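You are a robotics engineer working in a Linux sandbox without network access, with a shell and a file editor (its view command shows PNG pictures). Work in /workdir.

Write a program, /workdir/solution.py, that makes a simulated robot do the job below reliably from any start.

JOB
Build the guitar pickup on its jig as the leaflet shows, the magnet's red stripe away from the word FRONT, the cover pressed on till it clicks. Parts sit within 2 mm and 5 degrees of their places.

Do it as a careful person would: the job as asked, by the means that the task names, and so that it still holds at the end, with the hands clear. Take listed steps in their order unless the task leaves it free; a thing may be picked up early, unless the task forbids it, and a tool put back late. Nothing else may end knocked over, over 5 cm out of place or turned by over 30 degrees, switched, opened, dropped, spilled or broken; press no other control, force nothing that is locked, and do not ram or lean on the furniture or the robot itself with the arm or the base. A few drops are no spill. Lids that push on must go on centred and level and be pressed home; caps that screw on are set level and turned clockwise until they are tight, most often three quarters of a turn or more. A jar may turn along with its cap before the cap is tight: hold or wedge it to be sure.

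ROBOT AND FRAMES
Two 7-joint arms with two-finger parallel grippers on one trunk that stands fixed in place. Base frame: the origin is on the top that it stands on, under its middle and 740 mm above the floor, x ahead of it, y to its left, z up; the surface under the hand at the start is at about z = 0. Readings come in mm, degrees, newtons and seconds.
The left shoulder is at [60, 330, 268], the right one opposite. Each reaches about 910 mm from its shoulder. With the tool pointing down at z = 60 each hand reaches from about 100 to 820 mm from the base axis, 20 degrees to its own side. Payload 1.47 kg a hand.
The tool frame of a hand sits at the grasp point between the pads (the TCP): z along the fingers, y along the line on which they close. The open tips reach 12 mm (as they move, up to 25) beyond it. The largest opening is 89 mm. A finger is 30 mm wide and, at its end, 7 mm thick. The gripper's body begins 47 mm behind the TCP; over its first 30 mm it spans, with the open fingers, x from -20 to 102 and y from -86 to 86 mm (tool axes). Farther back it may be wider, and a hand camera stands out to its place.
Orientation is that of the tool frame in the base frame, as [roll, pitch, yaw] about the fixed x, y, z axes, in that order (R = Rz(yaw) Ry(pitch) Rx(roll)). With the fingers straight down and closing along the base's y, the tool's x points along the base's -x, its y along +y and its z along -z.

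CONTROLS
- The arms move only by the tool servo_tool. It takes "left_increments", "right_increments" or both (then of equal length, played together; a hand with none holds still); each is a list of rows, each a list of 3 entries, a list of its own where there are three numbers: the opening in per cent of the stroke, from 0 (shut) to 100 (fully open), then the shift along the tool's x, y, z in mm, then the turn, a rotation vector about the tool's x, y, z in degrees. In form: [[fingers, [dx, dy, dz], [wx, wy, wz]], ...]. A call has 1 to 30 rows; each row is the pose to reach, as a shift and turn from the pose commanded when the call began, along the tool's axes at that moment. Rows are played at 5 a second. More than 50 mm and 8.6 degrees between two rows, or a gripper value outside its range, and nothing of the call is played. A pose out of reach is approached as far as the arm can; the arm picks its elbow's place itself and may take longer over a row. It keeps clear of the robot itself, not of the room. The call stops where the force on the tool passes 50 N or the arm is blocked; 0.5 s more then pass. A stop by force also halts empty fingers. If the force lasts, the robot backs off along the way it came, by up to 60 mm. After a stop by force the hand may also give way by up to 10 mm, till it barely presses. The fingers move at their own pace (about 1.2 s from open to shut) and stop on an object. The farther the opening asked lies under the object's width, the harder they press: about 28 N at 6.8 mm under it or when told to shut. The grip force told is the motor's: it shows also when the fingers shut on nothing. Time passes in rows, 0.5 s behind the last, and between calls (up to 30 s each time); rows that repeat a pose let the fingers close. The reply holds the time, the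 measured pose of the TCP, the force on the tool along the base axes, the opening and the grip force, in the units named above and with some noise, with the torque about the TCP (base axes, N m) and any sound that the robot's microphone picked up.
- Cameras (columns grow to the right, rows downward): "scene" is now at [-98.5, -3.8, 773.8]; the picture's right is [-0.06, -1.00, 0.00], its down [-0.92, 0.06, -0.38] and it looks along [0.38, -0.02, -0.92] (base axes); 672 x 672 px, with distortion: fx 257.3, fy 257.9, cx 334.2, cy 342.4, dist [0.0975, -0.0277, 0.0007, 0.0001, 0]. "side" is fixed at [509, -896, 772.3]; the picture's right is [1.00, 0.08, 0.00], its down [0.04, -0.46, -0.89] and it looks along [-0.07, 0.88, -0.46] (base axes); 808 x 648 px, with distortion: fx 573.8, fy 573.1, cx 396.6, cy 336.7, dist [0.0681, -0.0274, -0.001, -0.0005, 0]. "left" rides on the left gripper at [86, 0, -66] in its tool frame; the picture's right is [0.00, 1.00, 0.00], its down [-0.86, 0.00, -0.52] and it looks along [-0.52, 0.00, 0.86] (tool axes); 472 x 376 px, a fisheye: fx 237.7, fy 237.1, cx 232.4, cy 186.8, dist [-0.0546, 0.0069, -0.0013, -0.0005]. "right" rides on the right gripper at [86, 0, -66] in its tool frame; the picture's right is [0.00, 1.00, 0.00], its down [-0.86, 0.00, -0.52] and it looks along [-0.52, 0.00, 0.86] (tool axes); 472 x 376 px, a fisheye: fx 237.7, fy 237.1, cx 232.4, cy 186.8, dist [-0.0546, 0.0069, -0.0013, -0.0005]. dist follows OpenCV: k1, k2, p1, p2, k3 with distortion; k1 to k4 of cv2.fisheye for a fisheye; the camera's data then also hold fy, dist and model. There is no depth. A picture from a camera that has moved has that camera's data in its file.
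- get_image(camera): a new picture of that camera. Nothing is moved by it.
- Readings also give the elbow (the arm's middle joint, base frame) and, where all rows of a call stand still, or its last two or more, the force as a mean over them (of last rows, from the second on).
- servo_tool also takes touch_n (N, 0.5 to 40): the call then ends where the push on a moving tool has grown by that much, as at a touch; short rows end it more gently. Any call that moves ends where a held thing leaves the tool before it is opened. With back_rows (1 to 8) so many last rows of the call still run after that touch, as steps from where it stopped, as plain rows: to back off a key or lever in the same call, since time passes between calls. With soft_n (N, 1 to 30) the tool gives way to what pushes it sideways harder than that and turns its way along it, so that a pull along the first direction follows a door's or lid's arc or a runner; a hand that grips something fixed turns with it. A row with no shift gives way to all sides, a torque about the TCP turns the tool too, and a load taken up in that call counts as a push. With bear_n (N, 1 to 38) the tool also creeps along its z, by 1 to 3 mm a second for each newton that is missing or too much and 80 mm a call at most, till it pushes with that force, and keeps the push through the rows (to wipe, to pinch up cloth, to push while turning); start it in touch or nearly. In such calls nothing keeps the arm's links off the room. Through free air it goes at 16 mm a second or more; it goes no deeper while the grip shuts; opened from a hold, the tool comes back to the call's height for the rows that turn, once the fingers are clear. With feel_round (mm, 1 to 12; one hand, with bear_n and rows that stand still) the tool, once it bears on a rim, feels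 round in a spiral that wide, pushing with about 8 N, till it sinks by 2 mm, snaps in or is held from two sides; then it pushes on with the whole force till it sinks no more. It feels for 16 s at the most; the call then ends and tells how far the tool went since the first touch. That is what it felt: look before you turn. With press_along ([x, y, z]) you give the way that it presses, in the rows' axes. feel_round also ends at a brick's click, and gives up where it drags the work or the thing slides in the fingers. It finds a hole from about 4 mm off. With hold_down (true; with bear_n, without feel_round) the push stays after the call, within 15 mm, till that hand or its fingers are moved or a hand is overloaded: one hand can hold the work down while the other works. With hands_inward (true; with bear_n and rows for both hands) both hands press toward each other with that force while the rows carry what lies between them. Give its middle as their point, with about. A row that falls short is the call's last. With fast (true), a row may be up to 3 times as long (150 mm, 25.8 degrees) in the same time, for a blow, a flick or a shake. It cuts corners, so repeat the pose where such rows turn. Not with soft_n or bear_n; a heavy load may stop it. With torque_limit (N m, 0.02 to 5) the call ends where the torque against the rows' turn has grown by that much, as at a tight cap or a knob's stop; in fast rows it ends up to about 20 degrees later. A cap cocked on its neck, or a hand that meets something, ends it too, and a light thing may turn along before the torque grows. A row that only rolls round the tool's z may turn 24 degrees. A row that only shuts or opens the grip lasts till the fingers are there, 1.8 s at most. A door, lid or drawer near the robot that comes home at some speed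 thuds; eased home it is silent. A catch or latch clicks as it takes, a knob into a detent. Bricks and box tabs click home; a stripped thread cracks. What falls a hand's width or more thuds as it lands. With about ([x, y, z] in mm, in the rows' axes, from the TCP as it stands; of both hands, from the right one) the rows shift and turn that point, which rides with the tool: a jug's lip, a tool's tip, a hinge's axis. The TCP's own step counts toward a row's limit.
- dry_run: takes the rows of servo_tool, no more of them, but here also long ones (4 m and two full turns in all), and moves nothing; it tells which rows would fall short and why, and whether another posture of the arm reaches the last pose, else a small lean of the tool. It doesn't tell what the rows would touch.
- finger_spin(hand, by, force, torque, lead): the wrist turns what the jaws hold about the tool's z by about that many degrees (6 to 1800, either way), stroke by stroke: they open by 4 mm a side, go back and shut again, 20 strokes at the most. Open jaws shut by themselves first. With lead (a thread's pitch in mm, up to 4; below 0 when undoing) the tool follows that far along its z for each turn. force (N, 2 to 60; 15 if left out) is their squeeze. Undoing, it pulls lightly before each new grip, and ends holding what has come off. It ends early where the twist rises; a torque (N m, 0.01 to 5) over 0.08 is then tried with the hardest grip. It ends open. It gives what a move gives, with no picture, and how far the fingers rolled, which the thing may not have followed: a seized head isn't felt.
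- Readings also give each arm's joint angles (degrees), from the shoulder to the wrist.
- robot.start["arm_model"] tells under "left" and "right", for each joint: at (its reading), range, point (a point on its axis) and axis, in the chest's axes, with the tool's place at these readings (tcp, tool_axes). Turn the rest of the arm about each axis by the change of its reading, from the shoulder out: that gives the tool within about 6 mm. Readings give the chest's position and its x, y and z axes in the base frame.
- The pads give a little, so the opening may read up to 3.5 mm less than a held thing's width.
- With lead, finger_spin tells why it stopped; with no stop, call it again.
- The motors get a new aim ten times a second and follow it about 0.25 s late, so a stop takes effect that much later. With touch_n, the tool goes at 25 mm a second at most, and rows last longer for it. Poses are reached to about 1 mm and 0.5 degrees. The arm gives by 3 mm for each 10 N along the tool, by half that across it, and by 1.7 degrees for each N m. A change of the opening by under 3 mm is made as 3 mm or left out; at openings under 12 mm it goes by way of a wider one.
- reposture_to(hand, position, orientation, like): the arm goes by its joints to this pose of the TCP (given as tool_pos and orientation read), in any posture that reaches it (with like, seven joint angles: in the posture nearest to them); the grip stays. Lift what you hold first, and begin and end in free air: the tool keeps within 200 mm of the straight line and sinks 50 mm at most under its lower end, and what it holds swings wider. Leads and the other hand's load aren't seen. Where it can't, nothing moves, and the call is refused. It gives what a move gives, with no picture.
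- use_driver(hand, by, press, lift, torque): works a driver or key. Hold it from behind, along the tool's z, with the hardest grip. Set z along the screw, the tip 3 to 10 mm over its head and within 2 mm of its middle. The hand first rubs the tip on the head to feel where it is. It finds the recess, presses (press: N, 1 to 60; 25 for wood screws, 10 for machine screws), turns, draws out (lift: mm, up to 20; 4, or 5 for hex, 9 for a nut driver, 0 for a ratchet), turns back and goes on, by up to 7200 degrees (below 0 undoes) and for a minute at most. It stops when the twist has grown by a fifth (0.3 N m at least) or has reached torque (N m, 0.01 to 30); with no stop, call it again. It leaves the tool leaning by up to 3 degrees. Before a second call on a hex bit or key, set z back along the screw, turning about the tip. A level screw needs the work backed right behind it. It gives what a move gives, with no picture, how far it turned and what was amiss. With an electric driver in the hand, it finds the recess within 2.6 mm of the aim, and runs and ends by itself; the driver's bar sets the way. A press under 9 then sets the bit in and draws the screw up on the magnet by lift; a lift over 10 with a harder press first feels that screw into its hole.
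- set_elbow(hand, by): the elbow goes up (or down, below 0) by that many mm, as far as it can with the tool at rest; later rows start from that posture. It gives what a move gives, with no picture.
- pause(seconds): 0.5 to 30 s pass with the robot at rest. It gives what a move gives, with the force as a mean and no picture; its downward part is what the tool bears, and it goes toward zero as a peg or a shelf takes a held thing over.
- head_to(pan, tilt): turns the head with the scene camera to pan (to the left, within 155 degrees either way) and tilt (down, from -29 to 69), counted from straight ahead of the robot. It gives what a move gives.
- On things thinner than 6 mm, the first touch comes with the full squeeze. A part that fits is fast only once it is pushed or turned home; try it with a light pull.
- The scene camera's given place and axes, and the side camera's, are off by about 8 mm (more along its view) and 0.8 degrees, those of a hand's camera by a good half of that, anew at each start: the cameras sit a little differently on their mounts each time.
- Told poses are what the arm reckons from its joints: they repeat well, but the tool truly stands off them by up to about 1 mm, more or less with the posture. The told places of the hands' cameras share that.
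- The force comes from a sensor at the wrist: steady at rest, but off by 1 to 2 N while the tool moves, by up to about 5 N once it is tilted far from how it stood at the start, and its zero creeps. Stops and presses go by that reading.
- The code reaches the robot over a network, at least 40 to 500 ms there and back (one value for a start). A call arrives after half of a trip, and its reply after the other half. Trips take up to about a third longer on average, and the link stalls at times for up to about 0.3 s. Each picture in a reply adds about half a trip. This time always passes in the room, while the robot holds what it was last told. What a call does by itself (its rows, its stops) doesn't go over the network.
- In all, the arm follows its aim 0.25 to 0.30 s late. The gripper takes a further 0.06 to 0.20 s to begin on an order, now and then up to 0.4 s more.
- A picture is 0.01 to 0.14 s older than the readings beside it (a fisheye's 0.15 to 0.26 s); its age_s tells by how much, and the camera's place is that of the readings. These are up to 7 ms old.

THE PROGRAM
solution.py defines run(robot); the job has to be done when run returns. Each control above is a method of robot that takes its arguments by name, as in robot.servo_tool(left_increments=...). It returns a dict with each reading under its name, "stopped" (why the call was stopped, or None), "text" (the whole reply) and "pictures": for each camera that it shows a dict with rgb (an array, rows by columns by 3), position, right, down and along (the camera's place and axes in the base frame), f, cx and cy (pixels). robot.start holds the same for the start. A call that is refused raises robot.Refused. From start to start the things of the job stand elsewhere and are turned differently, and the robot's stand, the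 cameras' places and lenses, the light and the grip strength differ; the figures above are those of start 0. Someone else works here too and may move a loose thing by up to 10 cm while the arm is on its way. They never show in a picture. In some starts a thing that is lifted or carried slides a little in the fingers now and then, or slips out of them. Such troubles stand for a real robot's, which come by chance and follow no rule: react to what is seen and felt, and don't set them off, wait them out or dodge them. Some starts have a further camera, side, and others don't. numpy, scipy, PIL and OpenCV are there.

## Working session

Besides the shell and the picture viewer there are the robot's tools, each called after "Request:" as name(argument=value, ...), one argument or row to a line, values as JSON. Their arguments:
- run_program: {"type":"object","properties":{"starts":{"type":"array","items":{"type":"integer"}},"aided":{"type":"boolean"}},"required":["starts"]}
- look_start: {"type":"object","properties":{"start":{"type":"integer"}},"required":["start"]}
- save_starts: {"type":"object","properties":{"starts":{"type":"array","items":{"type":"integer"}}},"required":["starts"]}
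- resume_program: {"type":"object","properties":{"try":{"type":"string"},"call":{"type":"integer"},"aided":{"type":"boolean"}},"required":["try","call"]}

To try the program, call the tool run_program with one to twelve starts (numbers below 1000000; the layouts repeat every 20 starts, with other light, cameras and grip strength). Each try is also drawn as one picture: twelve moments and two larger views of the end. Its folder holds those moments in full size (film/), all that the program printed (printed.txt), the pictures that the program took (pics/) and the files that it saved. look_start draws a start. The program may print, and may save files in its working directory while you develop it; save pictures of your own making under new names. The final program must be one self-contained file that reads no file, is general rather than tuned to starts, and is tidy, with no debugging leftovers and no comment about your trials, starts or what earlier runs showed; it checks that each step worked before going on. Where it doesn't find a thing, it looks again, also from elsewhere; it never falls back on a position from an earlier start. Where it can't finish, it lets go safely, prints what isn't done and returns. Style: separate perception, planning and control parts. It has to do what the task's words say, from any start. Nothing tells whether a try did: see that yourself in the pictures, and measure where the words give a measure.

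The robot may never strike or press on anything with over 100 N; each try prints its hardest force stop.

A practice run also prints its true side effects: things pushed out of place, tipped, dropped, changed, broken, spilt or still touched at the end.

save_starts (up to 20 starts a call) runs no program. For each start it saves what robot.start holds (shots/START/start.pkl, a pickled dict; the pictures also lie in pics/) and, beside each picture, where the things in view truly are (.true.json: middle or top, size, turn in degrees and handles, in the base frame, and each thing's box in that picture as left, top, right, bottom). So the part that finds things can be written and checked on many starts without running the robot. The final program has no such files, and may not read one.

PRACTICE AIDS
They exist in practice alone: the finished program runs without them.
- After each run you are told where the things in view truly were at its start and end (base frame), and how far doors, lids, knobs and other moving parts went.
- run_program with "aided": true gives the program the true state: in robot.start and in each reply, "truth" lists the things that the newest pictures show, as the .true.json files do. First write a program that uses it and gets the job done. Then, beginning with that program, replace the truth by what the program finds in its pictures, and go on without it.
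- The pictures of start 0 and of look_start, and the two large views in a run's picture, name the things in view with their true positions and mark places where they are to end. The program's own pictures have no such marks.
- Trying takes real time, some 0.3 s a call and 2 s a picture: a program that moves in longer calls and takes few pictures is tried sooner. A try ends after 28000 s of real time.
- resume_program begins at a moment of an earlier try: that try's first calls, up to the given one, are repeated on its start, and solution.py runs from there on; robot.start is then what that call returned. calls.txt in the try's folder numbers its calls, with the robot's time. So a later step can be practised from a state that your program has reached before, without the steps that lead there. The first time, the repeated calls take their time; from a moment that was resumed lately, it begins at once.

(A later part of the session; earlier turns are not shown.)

Request:
run_program(
  starts=[30,31,32,33,35,36,37,38],
  aided=true,
)

```text
start 30: the program ran to its end; ended at 303 s after 166 calls; force stops 0; side effects: none; picture: runs/025_start30/film.png
truly, at the start (base frame, mm): pickup baseplate middle [174.0, 37.0, 16.0], turned -24.0 degrees; bar magnet middle [340.0, 130.0, 20.0], turned 90.0 degrees; black coil bobbin middle [436.0, -181.0, 6.0], turned 171.0 degrees; cream coil bobbin middle [180.0, -44.0, 12.0], turned -115.0 degrees; pickup cover middle [302.0, -196.0, 19.0], turned -76.0 degrees; guitar pickup leaflet middle [579.0, -15.0, 133.0], turned -91.0 degrees; pickup jig middle [295.0, -10.0, 22.0], turned -90.0 degrees; pickup work board middle [295.0, -10.0, 9.0], turned -90.0 degrees; yellow pedal lead middle [314.0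, -473.0, 4.0]; yellow patch plug middle [205.0, -452.0, 7.0], turned -90.0 degrees; yellow patch plug middle [205.0, -494.0, 7.0], turned -90.0 degrees; green pedal lead middle [314.0, -557.0, 4.0]; blue pedal lead middle [314.0, 453.0, 4.0]; green patch plug middle [205.0, -536.0, 7.0], turned -90.0 degrees
truly, at the end (base frame, mm): pickup baseplate middle [295.0, -10.0, 38.0], turned -90.0 degrees; bar magnet middle [295.0, -10.0, 39.0], turned -89.0 degrees; black coil bobbin middle [436.0, -181.0, 6.0], turned 171.0 degrees; cream coil bobbin middle [179.0, -44.0, 12.0], turned -114.0 degrees; pickup cover middle [302.0, -196.0, 19.0], turned -76.0 degrees; blue pedal lead middle [314.0, 453.0, 4.0]; yellow pedal lead middle [314.0, -473.0, 4.0]; blue patch plug middle [205.0, 432.0, 7.0], turned -90.0 degrees; yellow patch plug middle [205.0, -452.0, 7.0], turned -90.0 degrees; blue patch plug middle [205.0, 474.0, 7.0], turned -90.0 degrees; yellow patch plug middle [205.0, -494.0, 7.0], turned -90.0 degrees; red pedal lead middle [314.0, 537.0, 4.0]; red patch plug middle [205.0, 516.0, 7.0], turned -90.0 degrees; green patch plug middle [205.0, -536.0, 7.0], turned -90.0 degrees; green pedal lead middle [314.0, -557.0, 4.0]; red patch plug middle [205.0, 558.0, 7.0], turned -90.0 degrees
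Trying again: the magnet has slipped.
Trying again: the magnet lies out of the hands' reach.
Trying again: the magnet lies out of the hands' reach.
Trying again: the magnet lies out of the hands' reach.
Trying again: the magnet lies out of the hands' reach.
Trying again: the magnet lies out of the hands' reach.
Trying again: the magnet lies out of the hands' reach.
Trying again: the magnet lies out of the hands' reach.
Trying again: the magnet lies out of the hands' reach.
Trying again: the magnet lies out of the hands' reach.
Gave up, as the magnet could not be fitted. Not done: the magnet is not fitted, the black bobbin is not fitted, the cream bobbin is not fitted, the cover is not fitted, the cover is not pressed home.

start 31: the program ran to its end; ended at 507 s after 317 calls; force stops 0; side effects: none; picture: runs/025_start31/film.png
truly, at the start (base frame, mm): pickup baseplate middle [188.0, 73.0, 16.0], turned -127.0 degrees; bar magnet middle [340.0, 130.0, 20.0], turned 90.0 degrees; black coil bobbin middle [451.0, 35.0, 6.0], turned -158.0 degrees; cream coil bobbin middle [157.0, 215.0, 6.0], turned -89.0 degrees; pickup cover middle [293.0, -150.0, 19.0], turned -90.0 degrees; pickup jig middle [295.0, -10.0, 22.0], turned -90.0 degrees; guitar pickup leaflet middle [595.0, 23.0, 133.0], turned -91.0 degrees; pickup work board middle [295.0, -10.0, 9.0], turned -90.0 degrees; blue pedal lead middle [314.0, 453.0, 4.0]; blue patch plug middle [205.0, 432.0, 7.0], turned -90.0 degrees; blue patch plug middle [205.0, 474.0, 7.0], turned -90.0 degrees; red pedal lead middle [314.0, 537.0, 4.0]
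truly, at the end (base frame, mm): pickup baseplate middle [295.0, -10.0, 38.0], turned -90.0 degrees; bar magnet middle [295.0, -10.0, 39.0], turned -90.0 degrees; black coil bobbin middle [288.0, -10.0, 47.0], turned -90.0 degrees; cream coil bobbin middle [304.0, -10.0, 47.0], turned 90.0 degrees; pickup cover middle [295.0, -10.0, 45.0], turned -89.0 degrees; blue pedal lead middle [314.0, 453.0, 4.0]; yellow pedal lead middle [314.0, -473.0, 4.0]; blue patch plug middle [205.0, 432.0, 7.0], turned -90.0 degrees; yellow patch plug middle [205.0, -452.0, 7.0], turned -90.0 degrees; blue patch plug middle [205.0, 474.0, 7.0], turned -90.0 degrees; yellow patch plug middle [205.0, -494.0, 7.0], turned -90.0 degrees; red pedal lead middle [314.0, 537.0, 4.0]; red patch plug middle [205.0, 516.0, 7.0], turned -90.0 degrees; green pedal lead middle [314.0, -557.0, 4.0]; green patch plug middle [205.0, -536.0, 7.0], turned -90.0 degrees; red patch plug middle [205.0, 558.0, 7.0], turned -90.0 degrees
truly, parts that move: drum pad set volume knob turns from 0 (shut) to 270 (open) degrees: 0 at the start, 0 to 0 on the way, 0 at the end
The pickup is built, and its cover has clicked.

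start 32: the program ran to its end; ended at 552 s after 340 calls; force stops 0; side effects: none; picture: runs/025_start32/film.png
truly, at the start (base frame, mm): pickup baseplate middle [111.0, -11.0, 11.0], turned -91.0 degrees; bar magnet middle [290.0, 180.0, 20.0], turned 90.0 degrees; black coil bobbin middle [383.0, -37.0, 6.0], turned -67.0 degrees; cream coil bobbin middle [118.0, -150.0, 6.0], turned -110.0 degrees; pickup cover middle [248.0, -112.0, 19.0], turned -43.0 degrees; guitar pickup leaflet middle [525.0, 130.0, 133.0], turned -92.0 degrees; pickup jig middle [245.0, 40.0, 22.0], turned -90.0 degrees; pickup work board middle [245.0, 40.0, 9.0], turned -90.0 degrees; yellow pedal lead middle [264.0, -423.0, 4.0]; yellow patch plug middle [155.0, -402.0, 7.0], turned -90.0 degrees; drum pad set volume knob middle [761.0, -220.0, 84.0], turned to 0.0 degrees (shut 0.0, open 270.0); green pedal lead middle [264.0, -507.0, 4.0]; yellow patch plug middle [155.0, -444.0, 7.0], turned -90.0 degrees; drum pad set power switch middle [756.0, -370.0, 90.0], turned to -0.0 degrees (shut 0.0, open 36.0)
truly, at the end (base frame, mm): pickup baseplate middle [245.0, 40.0, 38.0], turned -90.0 degrees; bar magnet middle [245.0, 40.0, 39.0], turned -90.0 degrees; black coil bobbin middle [237.0, 40.0, 47.0], turned 90.0 degrees; cream coil bobbin middle [254.0, 40.0, 47.0], turned 90.0 degrees; pickup cover middle [245.0, 40.0, 45.0], turned 90.0 degrees; yellow pedal lead middle [264.0, -423.0, 4.0]; blue pedal lead middle [264.0, 503.0, 4.0]; green pedal lead middle [264.0, -507.0, 4.0]; yellow patch plug middle [155.0, -402.0, 7.0], turned -90.0 degrees; yellow patch plug middle [155.0, -444.0, 7.0], turned -90.0 degrees; green patch plug middle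 [155.0, -486.0, 7.0], turned -90.0 degrees; blue patch plug middle [155.0, 524.0, 7.0], turned -90.0 degrees; green patch plug middle [155.0, -528.0, 7.0], turned -90.0 degrees; red pedal lead middle [264.0, 587.0, 4.0]; red patch plug middle [155.0, 566.0, 7.0], turned -90.0 degrees; red patch plug middle [155.0, 608.0, 7.0], turned -90.0 degrees
truly, parts that move: drum pad set volume knob turns from 0 (shut) to 270 (open) degrees: 0 at the start, 0 to 0 on the way, 0 at the end; drum pad set power switch turns from 0 (shut) to 36 (open) degrees: -0 at the start, -0 to -0 on the way, -0 at the end
The pickup is built, and its cover has clicked.

start 33: the program ran to its end; ended at 274 s after 163 calls; force stops 0; side effects: none; picture: runs/025_start33/film.png
truly, at the start (base frame, mm): pickup baseplate middle [145.0, 38.0, 16.0], turned -38.0 degrees; bar magnet middle [290.0, 180.0, 20.0], turned 90.0 degrees; black coil bobbin middle [316.0, -150.0, 15.0], turned 84.0 degrees; cream coil bobbin middle [120.0, -72.0, 11.0], turned -41.0 degrees; pickup cover middle [252.0, -153.0, 19.0], turned -116.0 degrees; guitar pickup leaflet middle [516.0, 34.0, 133.0], turned -96.0 degrees; pickup jig middle [245.0, 40.0, 22.0], turned -90.0 degrees; pickup work board middle [245.0, 40.0, 9.0], turned -90.0 degrees; yellow pedal lead middle [264.0, -423.0, 4.0]; drum pad set volume knob middle [761.0, -220.0, 84.0], turned to 0.0 degrees (shut 0.0, open 270.0); yellow patch plug middle [155.0, -402.0, 7.0], turned -90.0 degrees; green pedal lead middle [264.0, -507.0, 4.0]; yellow patch plug middle [155.0, -444.0, 7.0], turned -90.0 degrees
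truly, at the end (base frame, mm): pickup baseplate middle [245.0, 40.0, 38.0], turned -90.0 degrees; bar magnet middle [248.0, 52.0, 43.0], turned -71.0 degrees; black coil bobbin middle [316.0, -150.0, 15.0], turned 84.0 degrees; cream coil bobbin middle [120.0, -72.0, 11.0], turned -41.0 degrees; pickup cover middle [252.0, -153.0, 19.0], turned -116.0 degrees; yellow pedal lead middle [264.0, -423.0, 4.0]; blue pedal lead middle [264.0, 503.0, 4.0]; green pedal lead middle [264.0, -507.0, 4.0]; yellow patch plug middle [155.0, -402.0, 7.0], turned -90.0 degrees; yellow patch plug middle [155.0, -444.0, 7.0], turned -90.0 degrees; blue patch plug middle [155.0, 482.0, 7.0], turned -90.0 degrees; green patch plug middle [155.0, -486.0, 7.0], turned -90.0 degrees; blue patch plug middle [155.0, 524.0, 7.0], turned -90.0 degrees; green patch plug middle [155.0, -528.0, 7.0], turned -90.0 degrees; red pedal lead middle [264.0, 587.0, 4.0]; red patch plug middle [155.0, 566.0, 7.0], turned -90.0 degrees
truly, parts that move: drum pad set volume knob turns from 0 (shut) to 270 (open) degrees: 0 at the start, 0 to 0 on the way, 0 at the end
Trying again: the left hand did not get through (stopped in row 7 (left hand): the held thing left the tool; the commanded pose is now the measured one).
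Trying again: the magnet lies out of the hands' reach.
Trying again: the magnet lies out of the hands' reach.
Trying again: the magnet lies out of the hands' reach.
Trying again: the magnet lies out of the hands' reach.
Trying again: the magnet lies out of the hands' reach.
Trying again: the magnet lies out of the hands' reach.
Trying again: the magnet lies out of the hands' reach.
Trying again: the magnet lies out of the hands' reach.
Trying again: the magnet lies out of the hands' reach.
Gave up, as the magnet could not be fitted. Not done: the magnet is not fitted, the black bobbin is not fitted, the cream bobbin is not fitted, the cover is not fitted, the cover is not pressed home.

start 35: the program ran to its end; ended at 632 s after 351 calls; force stops 0; side effects: none; picture: runs/025_start35/film.png
truly, at the start (base frame, mm): pickup baseplate middle [161.0, 25.0, 16.0], turned -33.0 degrees; bar magnet middle [340.0, 130.0, 20.0], turned 90.0 degrees; black coil bobbin middle [456.0, -62.0, 6.0], turned -176.0 degrees; cream coil bobbin middle [209.0, -82.0, 15.0], turned 106.0 degrees; pickup cover middle [305.0, -188.0, 19.0], turned 26.0 degrees; pickup jig middle [295.0, -10.0, 22.0], turned -90.0 degrees; guitar pickup leaflet middle [605.0, -37.0, 133.0], turned -92.0 degrees; pickup work board middle [295.0, -10.0, 9.0], turned -90.0 degrees; yellow pedal lead middle [314.0, -473.0, 4.0]; yellow patch plug middle [205.0, -452.0, 7.0], turned -90.0 degrees; blue pedal lead middle [314.0, 453.0, 4.0]; blue patch plug middle [205.0, 432.0, 7.0], turned -90.0 degrees
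truly, at the end (base frame, mm): pickup baseplate middle [295.0, -10.0, 38.0], turned -90.0 degrees; bar magnet middle [295.0, -11.0, 39.0], turned -90.0 degrees; black coil bobbin middle [287.0, -10.0, 47.0], turned -90.0 degrees; cream coil bobbin middle [303.0, -11.0, 47.0], turned -90.0 degrees; pickup cover middle [295.0, -10.0, 45.0], turned 91.0 degrees; blue pedal lead middle [314.0, 453.0, 4.0]; yellow pedal lead middle [314.0, -473.0, 4.0]; blue patch plug middle [205.0, 432.0, 7.0], turned -90.0 degrees; yellow patch plug middle [205.0, -452.0, 7.0], turned -90.0 degrees; blue patch plug middle [205.0, 474.0, 7.0], turned -90.0 degrees; yellow patch plug middle [205.0, -494.0, 7.0], turned -90.0 degrees; red pedal lead middle [314.0, 537.0, 4.0]; red patch plug middle [205.0, 516.0, 7.0], turned -90.0 degrees; green patch plug middle [205.0, -536.0, 7.0], turned -90.0 degrees; green pedal lead middle [314.0, -557.0, 4.0]; red patch plug middle [205.0, 558.0, 7.0], turned -90.0 degrees
truly, parts that move: drum pad set volume knob turns from 0 (shut) to 270 (open) degrees: 0 at the start, 0 to 0 on the way, 0 at the end
Trying again: the left hand did not get through (stopped in row 7 (left hand): the held thing left the tool; the commanded pose is now the measured one).
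Trying again: the left hand did not get through (stopped in row 5 (left hand): the held thing left the tool; the commanded pose is now the measured one).
The pickup is built, and its cover has clicked.

start 36: the program ran to its end; ended at 333 s after 420 calls; force stops 0; side effects: none; picture: runs/025_start36/film.png
truly, at the start (base frame, mm): pickup baseplate middle [161.0, 232.0, 11.0], turned 63.0 degrees; bar magnet middle [340.0, 180.0, 20.0], turned 90.0 degrees; black coil bobbin middle [454.0, -50.0, 6.0], turned -133.0 degrees; cream coil bobbin middle [157.0, -154.0, 6.0], turned 118.0 degrees; pickup cover middle [285.0, -153.0, 19.0], turned 6.0 degrees; pickup jig middle [295.0, 40.0, 22.0], turned -90.0 degrees; pickup work board middle [295.0, 40.0, 9.0], turned -90.0 degrees; guitar pickup leaflet middle [604.0, -11.0, 133.0], turned -91.0 degrees; blue pedal lead middle [314.0, 503.0, 4.0]; blue patch plug middle [205.0, 482.0, 7.0], turned -90.0 degrees
truly, at the end (base frame, mm): pickup baseplate middle [96.0, 233.0, 11.0], turned 67.0 degrees; bar magnet middle [340.0, 180.0, 20.0], turned 90.0 degrees; black coil bobbin middle [454.0, -50.0, 6.0], turned -133.0 degrees; cream coil bobbin middle [157.0, -154.0, 6.0], turned 118.0 degrees; pickup cover middle [285.0, -153.0, 19.0], turned 6.0 degrees; pickup jig middle [295.0, 40.0, 22.0], turned -90.0 degrees; pickup work board middle [295.0, 40.0, 9.0], turned -90.0 degrees; blue pedal lead middle [314.0, 503.0, 4.0]; blue patch plug middle [205.0, 482.0, 7.0], turned -90.0 degrees; blue patch plug middle [205.0, 524.0, 7.0], turned -90.0 degrees; red patch plug middle [205.0, 566.0, 7.0], turned -90.0 degrees; red pedal lead middle [314.0, 587.0, 4.0]; red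 patch plug middle [205.0, 608.0, 7.0], turned -90.0 degrees
Trying again: the right hand did not get through (None).
Trying again: the right hand did not get through (None).
Trying again: the right hand did not get through (None).
Trying again: the right hand did not get through (None).
Trying again: the right hand did not get through (None).
Trying again: the right hand did not get through (None).
Trying again: the right hand did not get through (None).
Trying again: the right hand did not get through (None).
Trying again: the right hand did not get through (None).
Trying again: the right hand did not get through (None).
Gave up, as the baseplate could not be fitted. Not done: the baseplate is not fitted, the magnet is not fitted, the black bobbin is not fitted, the cream bobbin is not fitted, the cover is not fitted, the cover is not pressed home.
Traceback (most recent call last):
  File "solution.py", line 1594, in run
    try: b.build()
         ~~~~~~~^^
  File "solution.py", line 1527, in build
    self.park(hand)
    ~~~~~~~~~^^^^^^
  File "solution.py", line 1236, in park
    self.travel(hand, hand.home)
    ~~~~~~~~~~~^^^^^^^^^^^^^^^^^
  File "solution.py", line 1232, in travel
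    hand.follow(way, 35 if hand.load is None else 15)
    ~~~~~~~~~~~^^^^^^^^^^^^^^^^^^^^^^^^^^^^^^^^^^^^^^
  File "solution.py", line 1171, in follow
    raise Trouble(f"the {self.side} hand did not get through ({stopped})")
<run_path>.Trouble: the right hand did not get through (None)

start 37: the program ran to its end; ended at 471 s after 301 calls; force stops 0; side effects: none; picture: runs/025_start37/film.png
truly, at the start (base frame, mm): pickup baseplate middle [270.0, 139.0, 20.0], turned 179.0 degrees; bar magnet middle [340.0, 180.0, 20.0], turned 90.0 degrees; black coil bobbin middle [421.0, -154.0, 11.0], turned 45.0 degrees; cream coil bobbin middle [200.0, 72.0, 15.0], turned -169.0 degrees; pickup cover middle [293.0, -100.0, 19.0], turned -90.0 degrees; guitar pickup leaflet middle [580.0, 98.0, 133.0], turned -89.0 degrees; pickup jig middle [295.0, 40.0, 22.0], turned -90.0 degrees; pickup work board middle [295.0, 40.0, 9.0], turned -90.0 degrees; blue pedal lead middle [314.0, 503.0, 4.0]; blue patch plug middle [205.0, 482.0, 7.0], turned -90.0 degrees
truly, at the end (base frame, mm): pickup baseplate middle [295.0, 40.0, 38.0], turned -90.0 degrees; bar magnet middle [295.0, 40.0, 39.0], turned -90.0 degrees; black coil bobbin middle [287.0, 41.0, 47.0], turned 90.0 degrees; cream coil bobbin middle [302.0, 40.0, 47.0], turned 90.0 degrees; pickup cover middle [295.0, 40.0, 45.0], turned -90.0 degrees; yellow pedal lead middle [314.0, -423.0, 4.0]; yellow patch plug middle [205.0, -402.0, 7.0], turned -90.0 degrees; yellow patch plug middle [205.0, -444.0, 7.0], turned -90.0 degrees; blue pedal lead middle [314.0, 503.0, 4.0]; green pedal lead middle [314.0, -507.0, 4.0]; blue patch plug middle [205.0, 482.0, 7.0], turned -90.0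 degrees; green patch plug middle [205.0, -486.0, 7.0], turned -90.0 degrees; blue patch plug middle [205.0, 524.0, 7.0], turned -90.0 degrees; green patch plug middle [205.0, -528.0, 7.0], turned -90.0 degrees; red patch plug middle [205.0, 566.0, 7.0], turned -90.0 degrees; red pedal lead middle [314.0, 587.0, 4.0]
The pickup is built, and its cover has clicked.

start 38: the program ran to its end; ended at 523 s after 317 calls; force stops 0; side effects: none; picture: runs/025_start38/film.png
truly, at the start (base frame, mm): pickup baseplate middle [220.0, -69.0, 20.0], turned 174.0 degrees; bar magnet middle [340.0, 230.0, 20.0], turned 90.0 degrees; black coil bobbin middle [404.0, 213.0, 15.0], turned -1.0 degrees; cream coil bobbin middle [161.0, 219.0, 6.0], turned -98.0 degrees; pickup cover middle [317.0, -100.0, 19.0], turned 145.0 degrees; guitar pickup leaflet middle [593.0, 94.0, 133.0], turned -85.0 degrees; pickup jig middle [295.0, 90.0, 22.0], turned -90.0 degrees; pickup work board middle [295.0, 90.0, 9.0], turned -90.0 degrees; blue pedal lead middle [314.0, 553.0, 4.0]; red pedal lead middle [314.0, 637.0, 4.0]; blue patch plug middle [205.0, 532.0, 7.0], turned -90.0 degrees; blue patch plug middle [205.0, 574.0, 7.0], turned -90.0 degrees; drum pad set volume knob middle [811.0, -170.0, 84.0], turned to 0.0 degrees (shut 0.0, open 270.0)
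truly, at the end (base frame, mm): pickup baseplate middle [295.0, 90.0, 38.0], turned 90.0 degrees; bar magnet middle [295.0, 89.0, 39.0], turned -90.0 degrees; black coil bobbin middle [287.0, 90.0, 47.0], turned 90.0 degrees; cream coil bobbin middle [302.0, 90.0, 47.0], turned -90.0 degrees; pickup cover middle [295.0, 90.0, 45.0], turned -89.0 degrees; green pedal lead middle [314.0, -457.0, 4.0]; yellow pedal lead middle [314.0, -373.0, 4.0]; green patch plug middle [205.0, -436.0, 7.0], turned -90.0 degrees; yellow patch plug middle [205.0, -394.0, 7.0], turned -90.0 degrees; green patch plug middle [205.0, -478.0, 7.0], turned -90.0 degrees; yellow patch plug middle [205.0, -352.0, 7.0], turned -90.0 degrees; blue patch plug middle [205.0, 532.0, 7.0], turned -90.0 degrees; blue pedal lead middle [314.0, 553.0, 4.0]; blue patch plug middle [205.0, 574.0, 7.0], turned -90.0 degrees; red patch plug middle [205.0, 616.0, 7.0], turned -90.0 degrees; red pedal lead middle [314.0, 637.0, 4.0]
truly, parts that move: drum pad set volume knob turns from 0 (shut) to 270 (open) degrees: 0 at the start, 0 to 0 on the way, 0 at the end
The pickup is built, and its cover has clicked.
```

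```bash
cd /workdir; python dev/sm.py 025 220 22 | cut -c1-260
```

```text
025_start30 FAIL l:bas l:mag mag dry 0 bear 0 [166 323s] END t 303.4
    [111 197s] play left stopped stopped in row 1 (left hand): the held thing left the tool; the commanded pose is now the measured one heard None [294.3 -10.5 70. 179.9 0.1 -90.2] [-0.1 -0.1 -0.4]
    [111 197s] lower True [ 0.18 0.27 -8.92 -0.19 -0.16 0.5 ] [-0.1 -0.1 -0.4] 2.9
    >>> Trying again: the magnet has slipped.
    >>> Trying again: the magnet lies out of the hands' reach.
    >>> Trying again: the magnet lies out of the hands' reach.
    >>> Trying again: the magnet lies out of the hands' reach.
    >>> Trying again: the magnet lies out of the hands' reach.
    >>> Trying again: the magnet lies out of the hands' reach.
    >>> Trying again: the magnet lies out of the hands' reach.
    >>> Trying again: the magnet lies out of the hands' reach.
    >>> Trying again: the magnet lies out of the hands' reach.
    >>> Trying again: the magnet lies out of the hands' reach.
    >>> Gave up, as the magnet could not be fitted. Not done: the magnet is not fitted, the black bobbin is not fitted, the cream bobbin is not fitted, the cover is not fitted, the cover is not pressed home.
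025_start31 OK l:bas l:mag l:bla r:cre* r:cre r:cov mag [ 0.17 -0.06  0.6 ] dry 0 bear 1 [317 433s] END t 507.2
    [130 229s] measure black bobbin False [28, 29] [ 452.2 35.2 -0.1 -3. -0.2 -158.7] [0.7, 0.08] true [457.0, -17.0, 6.0] y-176.0 t0
    [130 229s] find black bobbin [452.35 34.9 5.24]
    [309 428s] play right stopped stopped in row 4 (right hand): the held thing left the tool; the commanded pose is now the measured one heard None [295.8 -9.6 86.9 179.8 -0.2 90.5] [ 0.4 -0.2 -0.2]
025_start32 OK l:bas* r:bas l:mag l:bla l:cre* r:cre r:cov mag [ 0.8   0.49 -1.  ] dry 0 bear 1 [340 434s] END t 551.7
    [100 194s] follow True 22 [ -1. -0.1 31.1 -178.2 -0.2 -0.3] unbound [ -0.4 -0.1 30.4 -177.8 -0. -0.2] side [ -1.1 -0. 31.1 -178.2 -0.4 -0.2] 0.85 true [245.0, 40.0, 51.0] y-90.0 t3 was [ -1. 0.2 29. 179.8 -0.6 0.2]
    [231 340s] lower True [ 0.98 0.07 -6.14 -0.06 -0.24 0.13] [0.9 1.8 5.1] 14.4
025_start33 FAIL l:bas l:mag mag dry 0 bear 0 [163 302s] END t 274.1
    [107 184s] play left stopped stopped in row 7 (left hand): the held thing left the tool; the commanded pose is now the measured one heard None [247.3 44.9 83.5 180. 0.2 -82.8] [0.2 0.2 0.1]
    >>> Trying again: the left hand did not get through (stopped in row 7 (left hand): the held thing left the tool; the commanded pose is now the measured one).
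    >>> Trying again: the magnet lies out of the hands' reach.
    >>> Trying again: the magnet lies out of the hands' reach.
    >>> Trying again: the magnet lies out of the hands' reach.
    >>> Trying again: the magnet lies out of the hands' reach.
    >>> Trying again: the magnet lies out of the hands' reach.
    >>> Trying again: the magnet lies out of the hands' reach.
    >>> Trying again: the magnet lies out of the hands' reach.
    >>> Trying again: the magnet lies out of the hands' reach.
    >>> Trying again: the magnet lies out of the hands' reach.
    >>> Gave up, as the magnet could not be fitted. Not done: the magnet is not fitted, the black bobbin is not fitted, the cream bobbin is not fitted, the cover is not fitted, the cover is not pressed home.
025_start35 OK l:bas l:bas l:mag l:bla l:bla l:cre l:cov mag [ 0.07 -0.09 -0.03] dry 1 bear 1 [351 496s] END t 632.3
    [61 155s] play left stopped stopped in row 7 (left hand): the held thing left the tool; the commanded pose is now the measured one heard None [ 249.3 -2.1 71.5 -178.6 -2.1 -70.5] [0.2 0. 0.4]
    >>> Trying again: the left hand did not get through (stopped in row 7 (left hand): the held thing left the tool; the commanded pose is now the measured one).
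    [70 168s] measure baseplate False [18, 19] [247.8 3.5 42.4 -1.4 2.1 109.8] [0.15, 0.21] true [193.0, 9.0, 16.0] y-60.0 t7
    [70 168s] find baseplate [247.47 3.75 52.4 ]
    [175 292s] play left stopped stopped in row 5 (left hand): the held thing left the tool; the commanded pose is now the measured one heard None [ 390. -41.3 79.9 -179.9 0. -51.7] [0.4 0. 1. ]
    >>> Trying again: the left hand did not get through (stopped in row 5 (left hand): the held thing left the tool; the commanded pose is now the measured one).
    [184 311s] measure black bobbin False [40, 41] [389.9 -41.4 55.9 -0.1 0.3 38.4] [0.1, 0.16] true [426.0, -53.0, 11.0] y-157.0 t11
    [184 311s] find black bobbin [389.88 -41.36 61.2 ]
    [197 341s] measure black bobbin False [44, 45] [425.8 -52. 4.6 3.6 10. 22.9] [0.04, 0.08] true [446.0, 1.0, 6.0] y-135.0 t0
    [197 341s] find black bobbin [426.74 -51.91 9.81]
    [223 383s] follow True 52 [ -0.4 0.4 23.6 179.7 0.3 -89.8] unbound [ -0.9 0.3 24. 179.8 0.5 -89.7] side [ -0.4 0.3 23.6 179.7 0.3 -89.8] 0.86 true [287.0, -12.0, 60.0] y-90.0 t1 was [ -0.6 -0.4 23.8 179.9 -0. -90.4]
025_start36 FAIL  mag dry 291 bear 0 [420 419s] END t 332.4
    [51 140s] measure baseplate False [14, 15] [160.7 231.1 0.7 -3.3 0.3 63.2] [0.74, 0.14] true [96.0, 233.0, 11.0] y67.0 t0
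    [51 140s] find baseplate [160.18 231.43 10.71]
    >>> Trying again: the right hand did not get through (None).
    >>> Trying again: the right hand did not get through (None).
    >>> Trying again: the right hand did not get through (None).
    >>> Trying again: the right hand did not get through (None).
    >>> Trying again: the right hand did not get through (None).
    >>> Trying again: the right hand did not get through (None).
    >>> Trying again: the right hand did not get through (None).
    >>> Trying again: the right hand did not get through (None).
    >>> Trying again: the right hand did not get through (None).
    >>> Trying again: the right hand did not get through (None).
    >>> Gave up, as the baseplate could not be fitted. Not done: the baseplate is not fitted, the magnet is not fitted, the black bobbin is not fitted, the cream bobbin is not fitted, the cover is not fitted, the cover is no
    >>> Traceback (most recent call last):
     File "solution.py", line 1594, in run
     try: b.build()
     ~~~~~~~^^
     File "solution.py", line 1527, in build
     self.park(hand)
     ~~~~~~~~~^^^^^^
     File "solution.py", line 1236, in park
     self.travel(hand, hand.home)
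025_start37 OK l:bas* r:bas l:mag r:bla r:cre r:cov mag [ 0.55 -0.11 -0.71] dry 0 bear 1 [301 376s] END t 470.6
    [92 183s] follow True 22 [ -1.1 -0.1 30.5 -177.5 -0.4 -0.3] unbound [ -0.5 -0.2 29.7 -177.3 -0.2 -0.3] side [ -1.1 -0.1 30.5 -177.5 -0.6 -0.4] 0.85 true [295.0, 40.0, 51.0] y-90.0 t3 was [ -1. 0.3 29. 180. -0.4 -0.2]
025_start38 OK l:bas l:mag l:bla r:cre* r:cre r:cov mag [-0.17 -0.83 -0.39] dry 0 bear 1 [317 437s] END t 522.5
    [173 283s] measure cream bobbin False [35, 36] [161.1 218. 0.3 -1.7 0.3 82.1] [0.91, 0.32] true [161.0, 219.0, 6.0] y-98.0 t0
    [173 283s] find cream bobbin [160.96 218.01 5.55]
```

```bash
cd /workdir; for d in runs/023* runs/024* runs/025*; do echo "== $d"; awk '/measure magnet True/{m=$0} /MOVE .* magnet fit/{on=1; print m} on&&/lower|load|release|offset|follow/{print} /offset magnet|Trying/{on=0}' $d/log.txt | sed 's/  */ /g' | cut -c1-170 | grep -v "^$" | head -7; done 2>/dev/null | head -150
```

```text
== runs/023_start24
[89 97s] measure magnet True [21, 22] [340.3 129.7 16.7 -0. -0. 89.9] [0.98, 0.98] true [340.0, 130.0, 20.0] y90.0 t0
[98 103s] lower False [ 0.23 0.15 -0.1 0.3 -0.1 -0.03] [ 0.3 -0.2 0.6] 18.0
[100 105s] load 24 [ 0. 0.1 27.4 179.7 -0.3 0.8] unbound [ 0.1 0.1 27.3 179.8 -0.2 0.8] prior [ -0.3 -0. 27.4 179.7 -0.4 0. ] 0.91
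[105 110s] follow True 25 [ 0. 0.1 27.4 179.7 -0.3 0.8] unbound [ -0. 0. 27.5 179.8 -0.4 0.7] side [ 0. 0. 27.4 179.7 -0.3 0.7] 0.94 true [296.0, -10.0, 57.0] y-90.0 t0
[116 115s] lower True [ 0.49 -0.34 -5.53 0.01 0.05 0.01] [-0.2 0.9 6. ] 10.9
[116 115s] release [295.9 -10.9 39.3 0. -0. -89.9] 10.9 22.3
[125 122s] offset magnet True [26, 27] [ 0.02 -0.79 -0.03 -1.42 0.25 -0.05] [0.96, 0.89] [0.68 0.27] true [295.0, -10.0, 39.0] y-90.0 t0
== runs/023_start39
[92 106s] measure magnet True [21, 22] [340.3 129.1 17. 0. -0. 89.4] [1.0, 0.78] true [340.0, 130.0, 20.0] y90.0 t0
[100 111s] lower False [-0.6 0.31 -0.05 -0.2 0.1 -0.09] [-0.7 0.1 -0.5] 18.2
[102 113s] load 24 [ 0.5 -0.2 27.3 -179.8 -0.1 0.1] unbound [ 3.1 -0.1 24.5 -179.7 2. 0.2] prior [ 0.3 -0.5 27.3 -179.8 -0.2 0.1] 0.9
[107 120s] follow True 25 [ 0.5 -0.2 27.3 -179.8 -0.1 0.1] unbound [ 0.7 0. 27.1 -179.6 0.1 0.9] side [ 0.5 0. 27.3 -179.8 -0.1 0.9] 0.89 true [294.0, -11.0, 57.0] y-90.0
[118 126s] lower True [-0.42 -0.56 -5.68 0.11 -0.14 0.05] [-2.2 -2.3 6.9] 10.9
[118 126s] release [295.4 -10.2 39.5 0.1 0.1 -90.3] 10.9 20.8
[127 133s] offset magnet True [26, 27] [-0.46 0.19 0.06 0.49 -0.31 0.36] [0.86, 0.93] [0.18 0.37] true [295.0, -10.0, 39.0] y-90.0 t0
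== runs/024_start20
[215 357s] measure magnet True [41, 42] [289.9 179.3 16.8 -0. -0. 90.1] [0.97, 0.98] true [290.0, 180.0, 20.0] y90.0 t0
[224 364s] lower False [-0.07 -0.48 0.44 -0. 0.2 0.21] [ 0.1 -0.1 -0.5] 18.4
[226 366s] load 44 [ -0.3 0.2 26.9 -180. -0.3 0.2] unbound [ -0.1 0.2 26.7 -179.9 -0.3 0.2] prior [ -0.1 0.5 26.9 -180. -0.2 -0.1] 0.81
[231 373s] follow True 45 [ -0.3 0.2 26.9 -180. -0.3 0.2] unbound [ -0.2 0.2 26.8 -179.8 -0.4 0.3] side [ -0.3 0.2 26.9 -180. -0.4 0.3] 0.83 true [245.0, 40.0, 57.0] y-89
[242 379s] lower True [ 0.25 -0.07 -6.36 0.01 -0.14 0.26] [-1.6 2. 5.7] 10.8
[242 379s] release [244.2 39.6 40.2 0. 0.1 -89.7] 10.8 21.0
[251 387s] offset magnet True [46, 47] [ 0.64 -0.38 -0.15 0.1 0.51 -0.12] [0.9, 0.87] [0.63 0.25] true [245.0, 40.0, 39.0] y-89.0 t0
== runs/024_start21
[91 221s] measure magnet True [21, 22] [339.4 130.3 17.1 0. -0. 89.9] [0.99, 0.87] true [340.0, 130.0, 20.0] y90.0 t0
[99 226s] lower False [-0.15 0.02 -0.15 0. 0.2 -0.07] [ 0. -0.1 -0.1] 18.1
[101 228s] load 24 [ -0.4 0.2 27.4 -180. -0.1 0.4] unbound [ 0.5 0.3 26.4 -179.8 0.6 0.4] prior [ 0.2 -0. 27.4 180. -0.2 0.1] 0.89
[106 236s] follow True 25 [ -0.4 0.2 27.4 -180. -0.1 0.4] unbound [ 0.4 0.3 26.5 -179.8 0.6 0.4] side [ -0.5 0.3 27.4 -180. -0.1 0.4] 0.88 true [294.0, -10.0, 57.0] y-90.
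[117 242s] lower True [-0.47 -0.13 -5.57 0.01 -0.04 0.1 ] [-1.6 -0.8 5.8] 10.7
[117 242s] release [294.3 -8.4 39.4 0. 0. -90.1] 10.7 21.2
[126 250s] offset magnet True [26, 27] [ 0.21 0.13 0.47 -0.6 0.17 0.22] [0.89, 0.95] [0.26 0.5 ] true [295.0, -10.0, 39.0] y-90.0 t0
== runs/024_start22
== runs/024_start23
[93 228s] measure magnet True [21, 22] [340.8 230. 17.2 0. -0. 90.9] [0.98, 0.98] true [340.0, 230.0, 20.0] y90.0 t0
[102 235s] lower False [ 0.48 0.24 0.56 0.1 -0.1 -0.12] [ 0. -0.1 0.3] 18.3
[104 237s] load 24 [ -0.8 -0.2 26.7 179.9 -0.1 -0.1] unbound [ -0.1 -0.2 26. -179.9 0.1 -0.1] prior [ -0.5 -0.2 26.7 179.9 0. 0.1] 0.87
[109 244s] follow True 25 [ -0.8 -0.2 26.7 179.9 -0.1 -0.1] unbound [ -0.1 -0.2 25.9 -180. 0.2 -0.2] side [ -0.8 -0.2 26.7 179.9 -0.2 -0.1] 0.9 true [295.0, 90.0, 57.0] y
[120 251s] lower True [ 0.69 -0.41 -5.98 -0.1 0.16 0.11] [0.3 0.8 7.6] 10.9
[120 251s] release [296.1 89.1 39.8 -0.1 -0.2 -89.6] 10.9 20.9
[129 260s] offset magnet True [26, 27] [ 0.03 0.21 1.07 -0.27 0.98 -0.62] [0.84, 0.92] [0.67 0.2 ] true [295.0, 90.0, 39.0] y-90.0 t0
== runs/024_start25
[91 222s] measure magnet True [21, 22] [340.3 129.6 17.5 -0. -0. 89.5] [0.99, 0.95] true [340.0, 130.0, 20.0] y90.0 t0
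[99 226s] lower False [-0.32 -0.14 -0.66 0.1 0.1 -0.01] [ 0.1 0.1 -0.3] 18.7
[100 227s] release None 0.0 22.0
[109 239s] measure magnet True [24, 25] [339. 129.7 17.1 -0. -0. 89.4] [0.96, 0.99] true [339.0, 130.0, 20.0] y90.0 t0
[117 244s] lower False [-0.06 -0.34 0.52 -0.2 0. -0.24] [ 0.4 0.4 -0.1] 18.7
[119 246s] load 27 [ 0.1 0.2 26.9 -179.8 0. 0.7] unbound [ -0.1 0.2 27.1 -179.8 -0.1 0.7] prior [ 0.1 0.1 26.9 -179.8 -0. 0.2] 0.92
[123 251s] release [300.3 9.9 55. 0.1 0.2 -64.2] 1.2 0.0
== runs/024_start26
[92 235s] measure magnet True [21, 22] [340.7 180.2 16.8 -0. -0. 90.4] [0.97, 0.99] true [340.0, 180.0, 20.0] y90.0 t0
[100 241s] lower False [-0.26 -0.06 0.23 -0.1 -0. -0.06] [-0.3 -0.4 0.2] 18.4
[102 243s] load 24 [ -0.1 -0.1 27. -179.9 0. 0.2] unbound [ 0.7 -0.1 26.1 -179.8 0.7 0.3] prior [ 0.5 0.1 27. -179.9 0. 0.1] 0.87
[107 251s] follow True 25 [ -0.1 -0.1 27. -179.9 0. 0.2] unbound [ 0.2 -0.2 26.7 -179.7 0.2 0.1] side [ -0.1 -0.1 27. -179.9 0. 0.1] 0.92 true [295.0, 40.0, 57.0] y-90.0 
[118 257s] lower True [ 0.14 0.04 -5.76 0.21 0.03 0.27] [-0.8 1.7 5.4] 10.9
[118 257s] release [295.9 40.2 39.6 0.2 -0. -89.6] 10.9 20.0
[127 264s] offset magnet True [26, 27] [ 0.31 0.08 0.3 0.36 -0.63 0.08] [0.96, 0.89] [0.67 0.29] true [295.0, 40.0, 39.0] y-90.0 t0
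== runs/024_start27
[91 244s] measure magnet True [21, 22] [339.5 130. 16.7 0. -0. 90.7] [0.99, 0.97] true [340.0, 130.0, 20.0] y90.0 t0
[100 251s] lower False [-0.47 0.01 0.27 -0.1 0.3 -0.25] [ 0.3 -0.6 0.1] 18.0
[102 253s] load 24 [ -0. 0.1 27.1 -179.9 -0.2 0. ] unbound [ 1.3 0.2 25.7 -179.8 0.8 -0. ] prior [ 0.5 -0.2 27.1 -179.9 -0.2 0.3] 0.89
[107 260s] follow True 25 [ -0. 0.1 27.1 -179.9 -0.2 0. ] unbound [ 1. 0.2 26. -179.9 0.6 -0.1] side [ -0. 0.2 27.1 -179.9 -0.2 -0.2] 0.86 true [296.0, -10.0, 57.0] y-90.
[118 268s] lower True [-0.04 -0.05 -5.79 -0.1 0.01 0.03] [-0.2 0.5 2.8] 10.8
[118 268s] release [295. -9.9 39.6 -0.1 -0. -89.6] 10.8 22.4
[127 277s] offset magnet True [26, 27] [ 0.31 -0.59 -0.01 0.92 0.71 -0.23] [0.91, 0.89] [0.66 0.23] true [295.0, -10.0, 39.0] y-90.0 t0
== runs/024_start28
[87 244s] measure magnet True [21, 22] [340. 129.6 16.7 -0. 0. 90.4] [0.99, 0.96] true [340.0, 130.0, 20.0] y90.0 t0
[96 249s] lower False [-0.5 0.37 0.46 0.1 0. -0.06] [-0.5 0.3 0.1] 18.0
[98 251s] load 24 [ 0.5 0.1 26.7 -179.6 -0.2 0.3] unbound [ 1.5 0.1 25.5 -179.4 0.3 0.3] prior [ 0.5 -0.4 26.7 -179.6 -0. 0.1] 0.92
[103 257s] follow True 25 [ 0.5 0.1 26.7 -179.6 -0.2 0.3] unbound [ 1.1 0.1 25.8 -179.4 -0.6 0. ] side [ 0.1 0.1 26.7 -179.6 -0.4 0. ] 0.85 true [295.0, -10.0, 58.0] y-89
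[114 263s] lower True [ 0.33 0.16 -5.99 0.11 -0.2 -0.11] [-2.2 2.7 7.4] 10.7
[114 263s] release [295.1 -10.6 39.8 0.1 0.2 -89.2] 10.7 21.6
[123 271s] offset magnet True [26, 27] [-0.03 0.06 -0.09 -1.94 -0.8 0.42] [0.86, 0.92] [0.75 0.29] true [296.0, -11.0, 39.0] y-90.0 t0
== runs/024_start29
[88 209s] measure magnet True [21, 22] [339.2 229.3 16.6 -0. 0. 90.5] [0.99, 0.98] true [340.0, 230.0, 20.0] y90.0 t0
[97 214s] lower False [-0.51 0.33 0.4 -0.2 0.1 -0.29] [ 0. 0.1 -0.2] 18.4
[99 216s] load 24 [ -0.6 0.2 27.2 -179.8 -0.3 -0.5] unbound [ -0. 0.1 26.6 -179.7 -0.1 -0.6] prior [ -0.7 -0.3 27.2 -179.8 -0.1 0.3] 0.87
[104 221s] follow True 25 [ -0.6 0.2 27.2 -179.8 -0.3 -0.5] unbound [ -0.3 0.1 26.8 -179.6 -0.2 -0.6] side [ -0.6 0.1 27.2 -179.8 -0.4 -0.5] 0.92 true [295.0, 89.0, 58.0]
[115 227s] lower True [ 0.31 0.04 -6.02 0.1 -0.22 0.09] [-2.6 1.8 7.5] 10.8
[115 227s] release [294.7 89.8 39.8 0.1 0.2 -89.2] 10.8 19.1
[124 234s] offset magnet True [26, 27] [ 0.42 -0.23 0.13 -0.59 -1.07 0.67] [0.88, 0.89] [0.73 0.46] true [295.0, 90.0, 39.0] y-90.0 t0
== runs/024_start34
[128 245s] measure magnet True [25, 26] [239.8 179.6 17.4 0. 0. 90. ] [0.99, 0.99] true [240.0, 180.0, 20.0] y90.0 t0
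[137 251s] lower False [-0.03 -0.31 0.49 -0. 0. -0.01] [-0.3 0.2 0.1] 18.8
[139 253s] load 28 [ 0.1 0. 26.8 -180. 0.1 0.5] unbound [ -0.2 0. 27.2 -179.9 -0.1 0.6] prior [ -0.1 0.3 26.8 -180. -0. 0. ] 0.85
[144 258s] follow True 29 [ 0.1 0. 26.8 -180. 0.1 0.5] unbound [ -0.6 0. 27.5 -179.9 0. 0.5] side [ 0. 0. 26.8 -180. 0.2 0.5] 0.85 true [195.0, 40.0, 57.0] y-90.0 t1
[154 264s] lower True [ 0.61 0.36 -6.21 0.3 0.09 0.26] [-1. 0.5 3.4] 10.8
[154 264s] release [194.5 39.5 40. 0.3 -0.1 -90.2] 10.8 24.2
[163 271s] offset magnet True [30, 31] [ 0.17 -0.6 -0.39 -0.29 -0.53 0.84] [0.9, 0.87] [0.68 0.16] true [195.0, 40.0, 39.0] y-90.0 t0
== runs/025_start30
[87 178s] measure magnet True [21, 22] [339.6 129.8 16.9 0. -0. 90.1] [0.98, 0.99] true [340.0, 130.0, 20.0] y90.0 t0
[96 184s] lower False [-0.38 -0.15 0.1 0. 0.1 -0.05] [ 0.2 -0.4 -0.1] 18.2
[98 186s] load 24 [ 0. 0.2 27.3 179.9 -0.1 0.2] unbound [ -0.7 0.3 28.1 -180. -0.6 0.3] prior [ 0.3 0.2 27.3 179.9 -0.1 0. ] 0.94
[103 192s] follow True 25 [ 0. 0.2 27.3 179.9 -0.1 0.2] unbound [ -0.3 0.2 27.7 -180. -0.3 0.2] side [ 0. 0.2 27.3 179.9 -0. 0.2] 0.94 true [295.0, -10.0, 57.0] y-90.0 t0
[111 197s] lower True [ 0.18 0.27 -8.92 -0.19 -0.16 0.5 ] [-0.1 -0.1 -0.4] 2.9
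[113 198s] release [294.1 -10. 54.9 -0.1 0.2 -90.3] 2.9 0.0
== runs/025_start31
[88 179s] measure magnet True [21, 22] [340.7 130.3 16.9 -0. 0. 90.3] [0.99, 0.96] true [340.0, 130.0, 20.0] y90.0 t0
[97 185s] lower False [ 0.28 -0.69 0.61 -0.1 0.3 -0. ] [ 0.2 0. -0.1] 18.4
[99 187s] load 24 [ -0.5 0.1 26.8 -179.9 -0.2 0. ] unbound [ -0.7 0.1 27.1 -179.8 -0.5 0. ] prior [ -0.3 0.4 26.8 -179.9 -0.2 0. ] 0.89
[104 193s] follow True 25 [ -0.5 0.1 26.8 -179.9 -0.2 0. ] unbound [ -1.2 0.1 27.7 -179.9 -1.2 -0.1] side [ -0.5 0.1 26.8 -179.9 -0.4 -0.1] 0.9 true [295.0, -10.0, 57.0] 
[114 199s] lower True [ 0.15 0.32 -6.23 0.01 0.08 0.02] [-2.1 0. 4.5] 10.8
[114 199s] release [295.4 -10. 40. 0. -0.1 -89.5] 10.8 19.8
[123 207s] offset magnet True [26, 27] [ 0.17 -0.36 -0.06 0. 0.6 -0.03] [0.86, 0.89] [0.64 0.24] true [295.0, -10.0, 39.0] y-90.0 t0
== runs/025_start32
[128 223s] measure magnet True [25, 26] [290.6 180.6 17. 0. -0. 90.3] [0.99, 0.98] true [290.0, 180.0, 20.0] y90.0 t0
[137 228s] lower False [ 0.03 -0.42 -0.31 -0.1 -0.1 0.02] [-0.1 0.2 0.3] 17.9
[139 230s] load 28 [ -0.3 -0.1 27.8 -180. -0.6 0.5] unbound [ 0.8 -0.1 26.5 -179.9 0.1 0.5] prior [ 0.3 0.1 27.8 -180. -0.4 -0. ] 0.87
[144 235s] follow True 29 [ -0.3 -0.1 27.8 -180. -0.6 0.5] unbound [ 0.5 -0.1 26.7 -179.9 -0.3 0.5] side [ -0.3 -0.2 27.8 180. -0.8 0.5] 0.9 true [245.0, 40.0, 58.0] y-90
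[155 241s] lower True [ 0.85 0.13 -5.3 0.11 0.18 -0.02] [-1. 1.7 5.8] 10.8
[155 241s] release [245.2 40.3 39.1 0.1 -0.2 -90. ] 10.8 22.4
[164 247s] offset magnet True [30, 31] [ 0.8 0.07 0.49 0.36 -1. 1.12] [0.85, 0.86] [0.69 0.24] true [245.0, 40.0, 39.0] y-90.0 t0
== runs/025_start33
[92 172s] measure magnet True [21, 22] [290. 179.9 16.7 0. 0. 90.2] [0.98, 0.99] true [290.0, 180.0, 20.0] y90.0 t0
[101 178s] lower False [-0.48 -0.39 -0.23 -0. 0.1 0.08] [0. 0.3 0.1] 18.0
[103 179s] load 24 [ -0.4 0.1 27.7 -180. 0.3 0.3] unbound [ 0.7 0.1 26.4 -179.9 1.2 0.4] prior [ 0.5 0.1 27.7 180. 0.4 -0.1] 0.85
[107 184s] release [247.1 45.4 55.8 0. -0.1 -83.1] 1.6 0.1
== runs/025_start35
[120 229s] measure magnet True [29, 30] [339.9 130.4 17.3 -0. 0. 90.3] [1.0, 0.98] true [340.0, 130.0, 20.0] y90.0 t0
[129 235s] lower False [-0.21 0.26 0.07 0. -0. -0.07] [0.2 0.3 0.5] 18.8
[131 236s] load 32 [ -0.1 0.2 27. -180. 0.2 0.3] unbound [ 0.6 0.2 26.3 -179.9 0.9 0.3] prior [ 0.1 -0.2 27. -180. 0.1 0.1] 0.92
[136 242s] follow True 33 [ -0.1 0.2 27. -180. 0.2 0.3] unbound [ 0.4 0.1 26.4 -179.8 1. 0.3] side [ -0.2 0.1 27. -180. 0.4 0.2] 0.93 true [295.0, -10.0, 57.0] y-89.0 t0
[147 248s] lower True [ 0.16 -0.24 -5.89 -0.09 0.03 -0.02] [-1.1 2. 6.5] 10.8
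[147 248s] release [295.2 -9.5 39.7 -0.1 -0. -89.6] 10.8 24.2
[156 255s] offset magnet True [34, 35] [ 0.07 -0.4 -0.09 -1.11 -0.03 -0.38] [0.91, 0.86] [0.74 0.33] true [295.0, -10.0, 39.0] y-90.0 t0
== runs/025_start36
== runs/025_start37
[120 212s] measure magnet True [25, 26] [339.7 179.6 16.9 0. -0. 90.4] [0.98, 0.99] true [340.0, 180.0, 20.0] y90.0 t0
[128 218s] lower False [ 0.2 0.11 -0.37 0.1 0.1 0.21] [-0.2 -0.5 -0.1] 18.7
[130 220s] load 28 [ -0.3 0.1 27.6 -180. -0.3 0.2] unbound [ 0.8 0. 26.3 -180. 0.5 0.3] prior [ -0.2 -0.1 27.6 -180. -0.1 -0.2] 0.87
[135 225s] follow True 29 [ -0.3 0.1 27.6 -180. -0.3 0.2] unbound [ 0.8 0. 26.3 -179.9 0.4 0.3] side [ -0.3 0.1 27.6 -180. -0.3 0.3] 0.93 true [295.0, 40.0, 58.0] y-90.0 
[146 230s] lower True [ 0.61 -0.49 -4.96 0.01 0.04 -0.29] [-0.2 1. 5.5] 10.8
[146 230s] release [294.9 39.3 38.8 0. -0. -89.6] 10.8 23.8
[155 237s] offset magnet True [30, 31] [ 0.55 -0.5 -0.11 -2.97 -0.71 0.86] [0.89, 0.92] [0.69 0.24] true [295.0, 39.0, 39.0] y-90.0 t0
== runs/025_start38
[90 179s] measure magnet True [21, 22] [339.5 229.4 16.4 -0. -0. 90.4] [0.99, 0.99] true [340.0, 230.0, 20.0] y90.0 t0
[99 185s] lower False [-0.23 -0.19 -0.01 -0.1 -0. 0.32] [-0.3 0.4 0.4] 18.6
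[101 187s] load 24 [ 0.1 0.2 27.4 -179.8 0.1 0.1] unbound [ 0. 0.1 27.5 -179.6 0.2 0.2] prior [ 0.1 -0. 27.4 -179.8 -0.1 -0.3] 0.9
[106 194s] follow True 25 [ 0.1 0.2 27.4 -179.8 0.1 0.1] unbound [ 0.1 0.2 27.3 -179.6 0.2 0.3] side [ 0.1 0.2 27.4 -179.8 0.2 0.2] 0.92 true [295.0, 90.0, 59.0] y-90.0 t
[117 200s] lower True [ 0.18 -0.28 -5.33 0.11 0.07 -0.04] [0. 3. 6.3] 10.6
[117 200s] release [294.3 89.2 39.1 0.1 -0.1 -89.9] 10.6 25.2
[126 207s] offset magnet True [26, 27] [-0.17 -0.21 -0.83 0.46 -0.39 0.14] [0.86, 0.93] [0.53 0.27] true [295.0, 89.0, 39.0] y-90.0 t0
```

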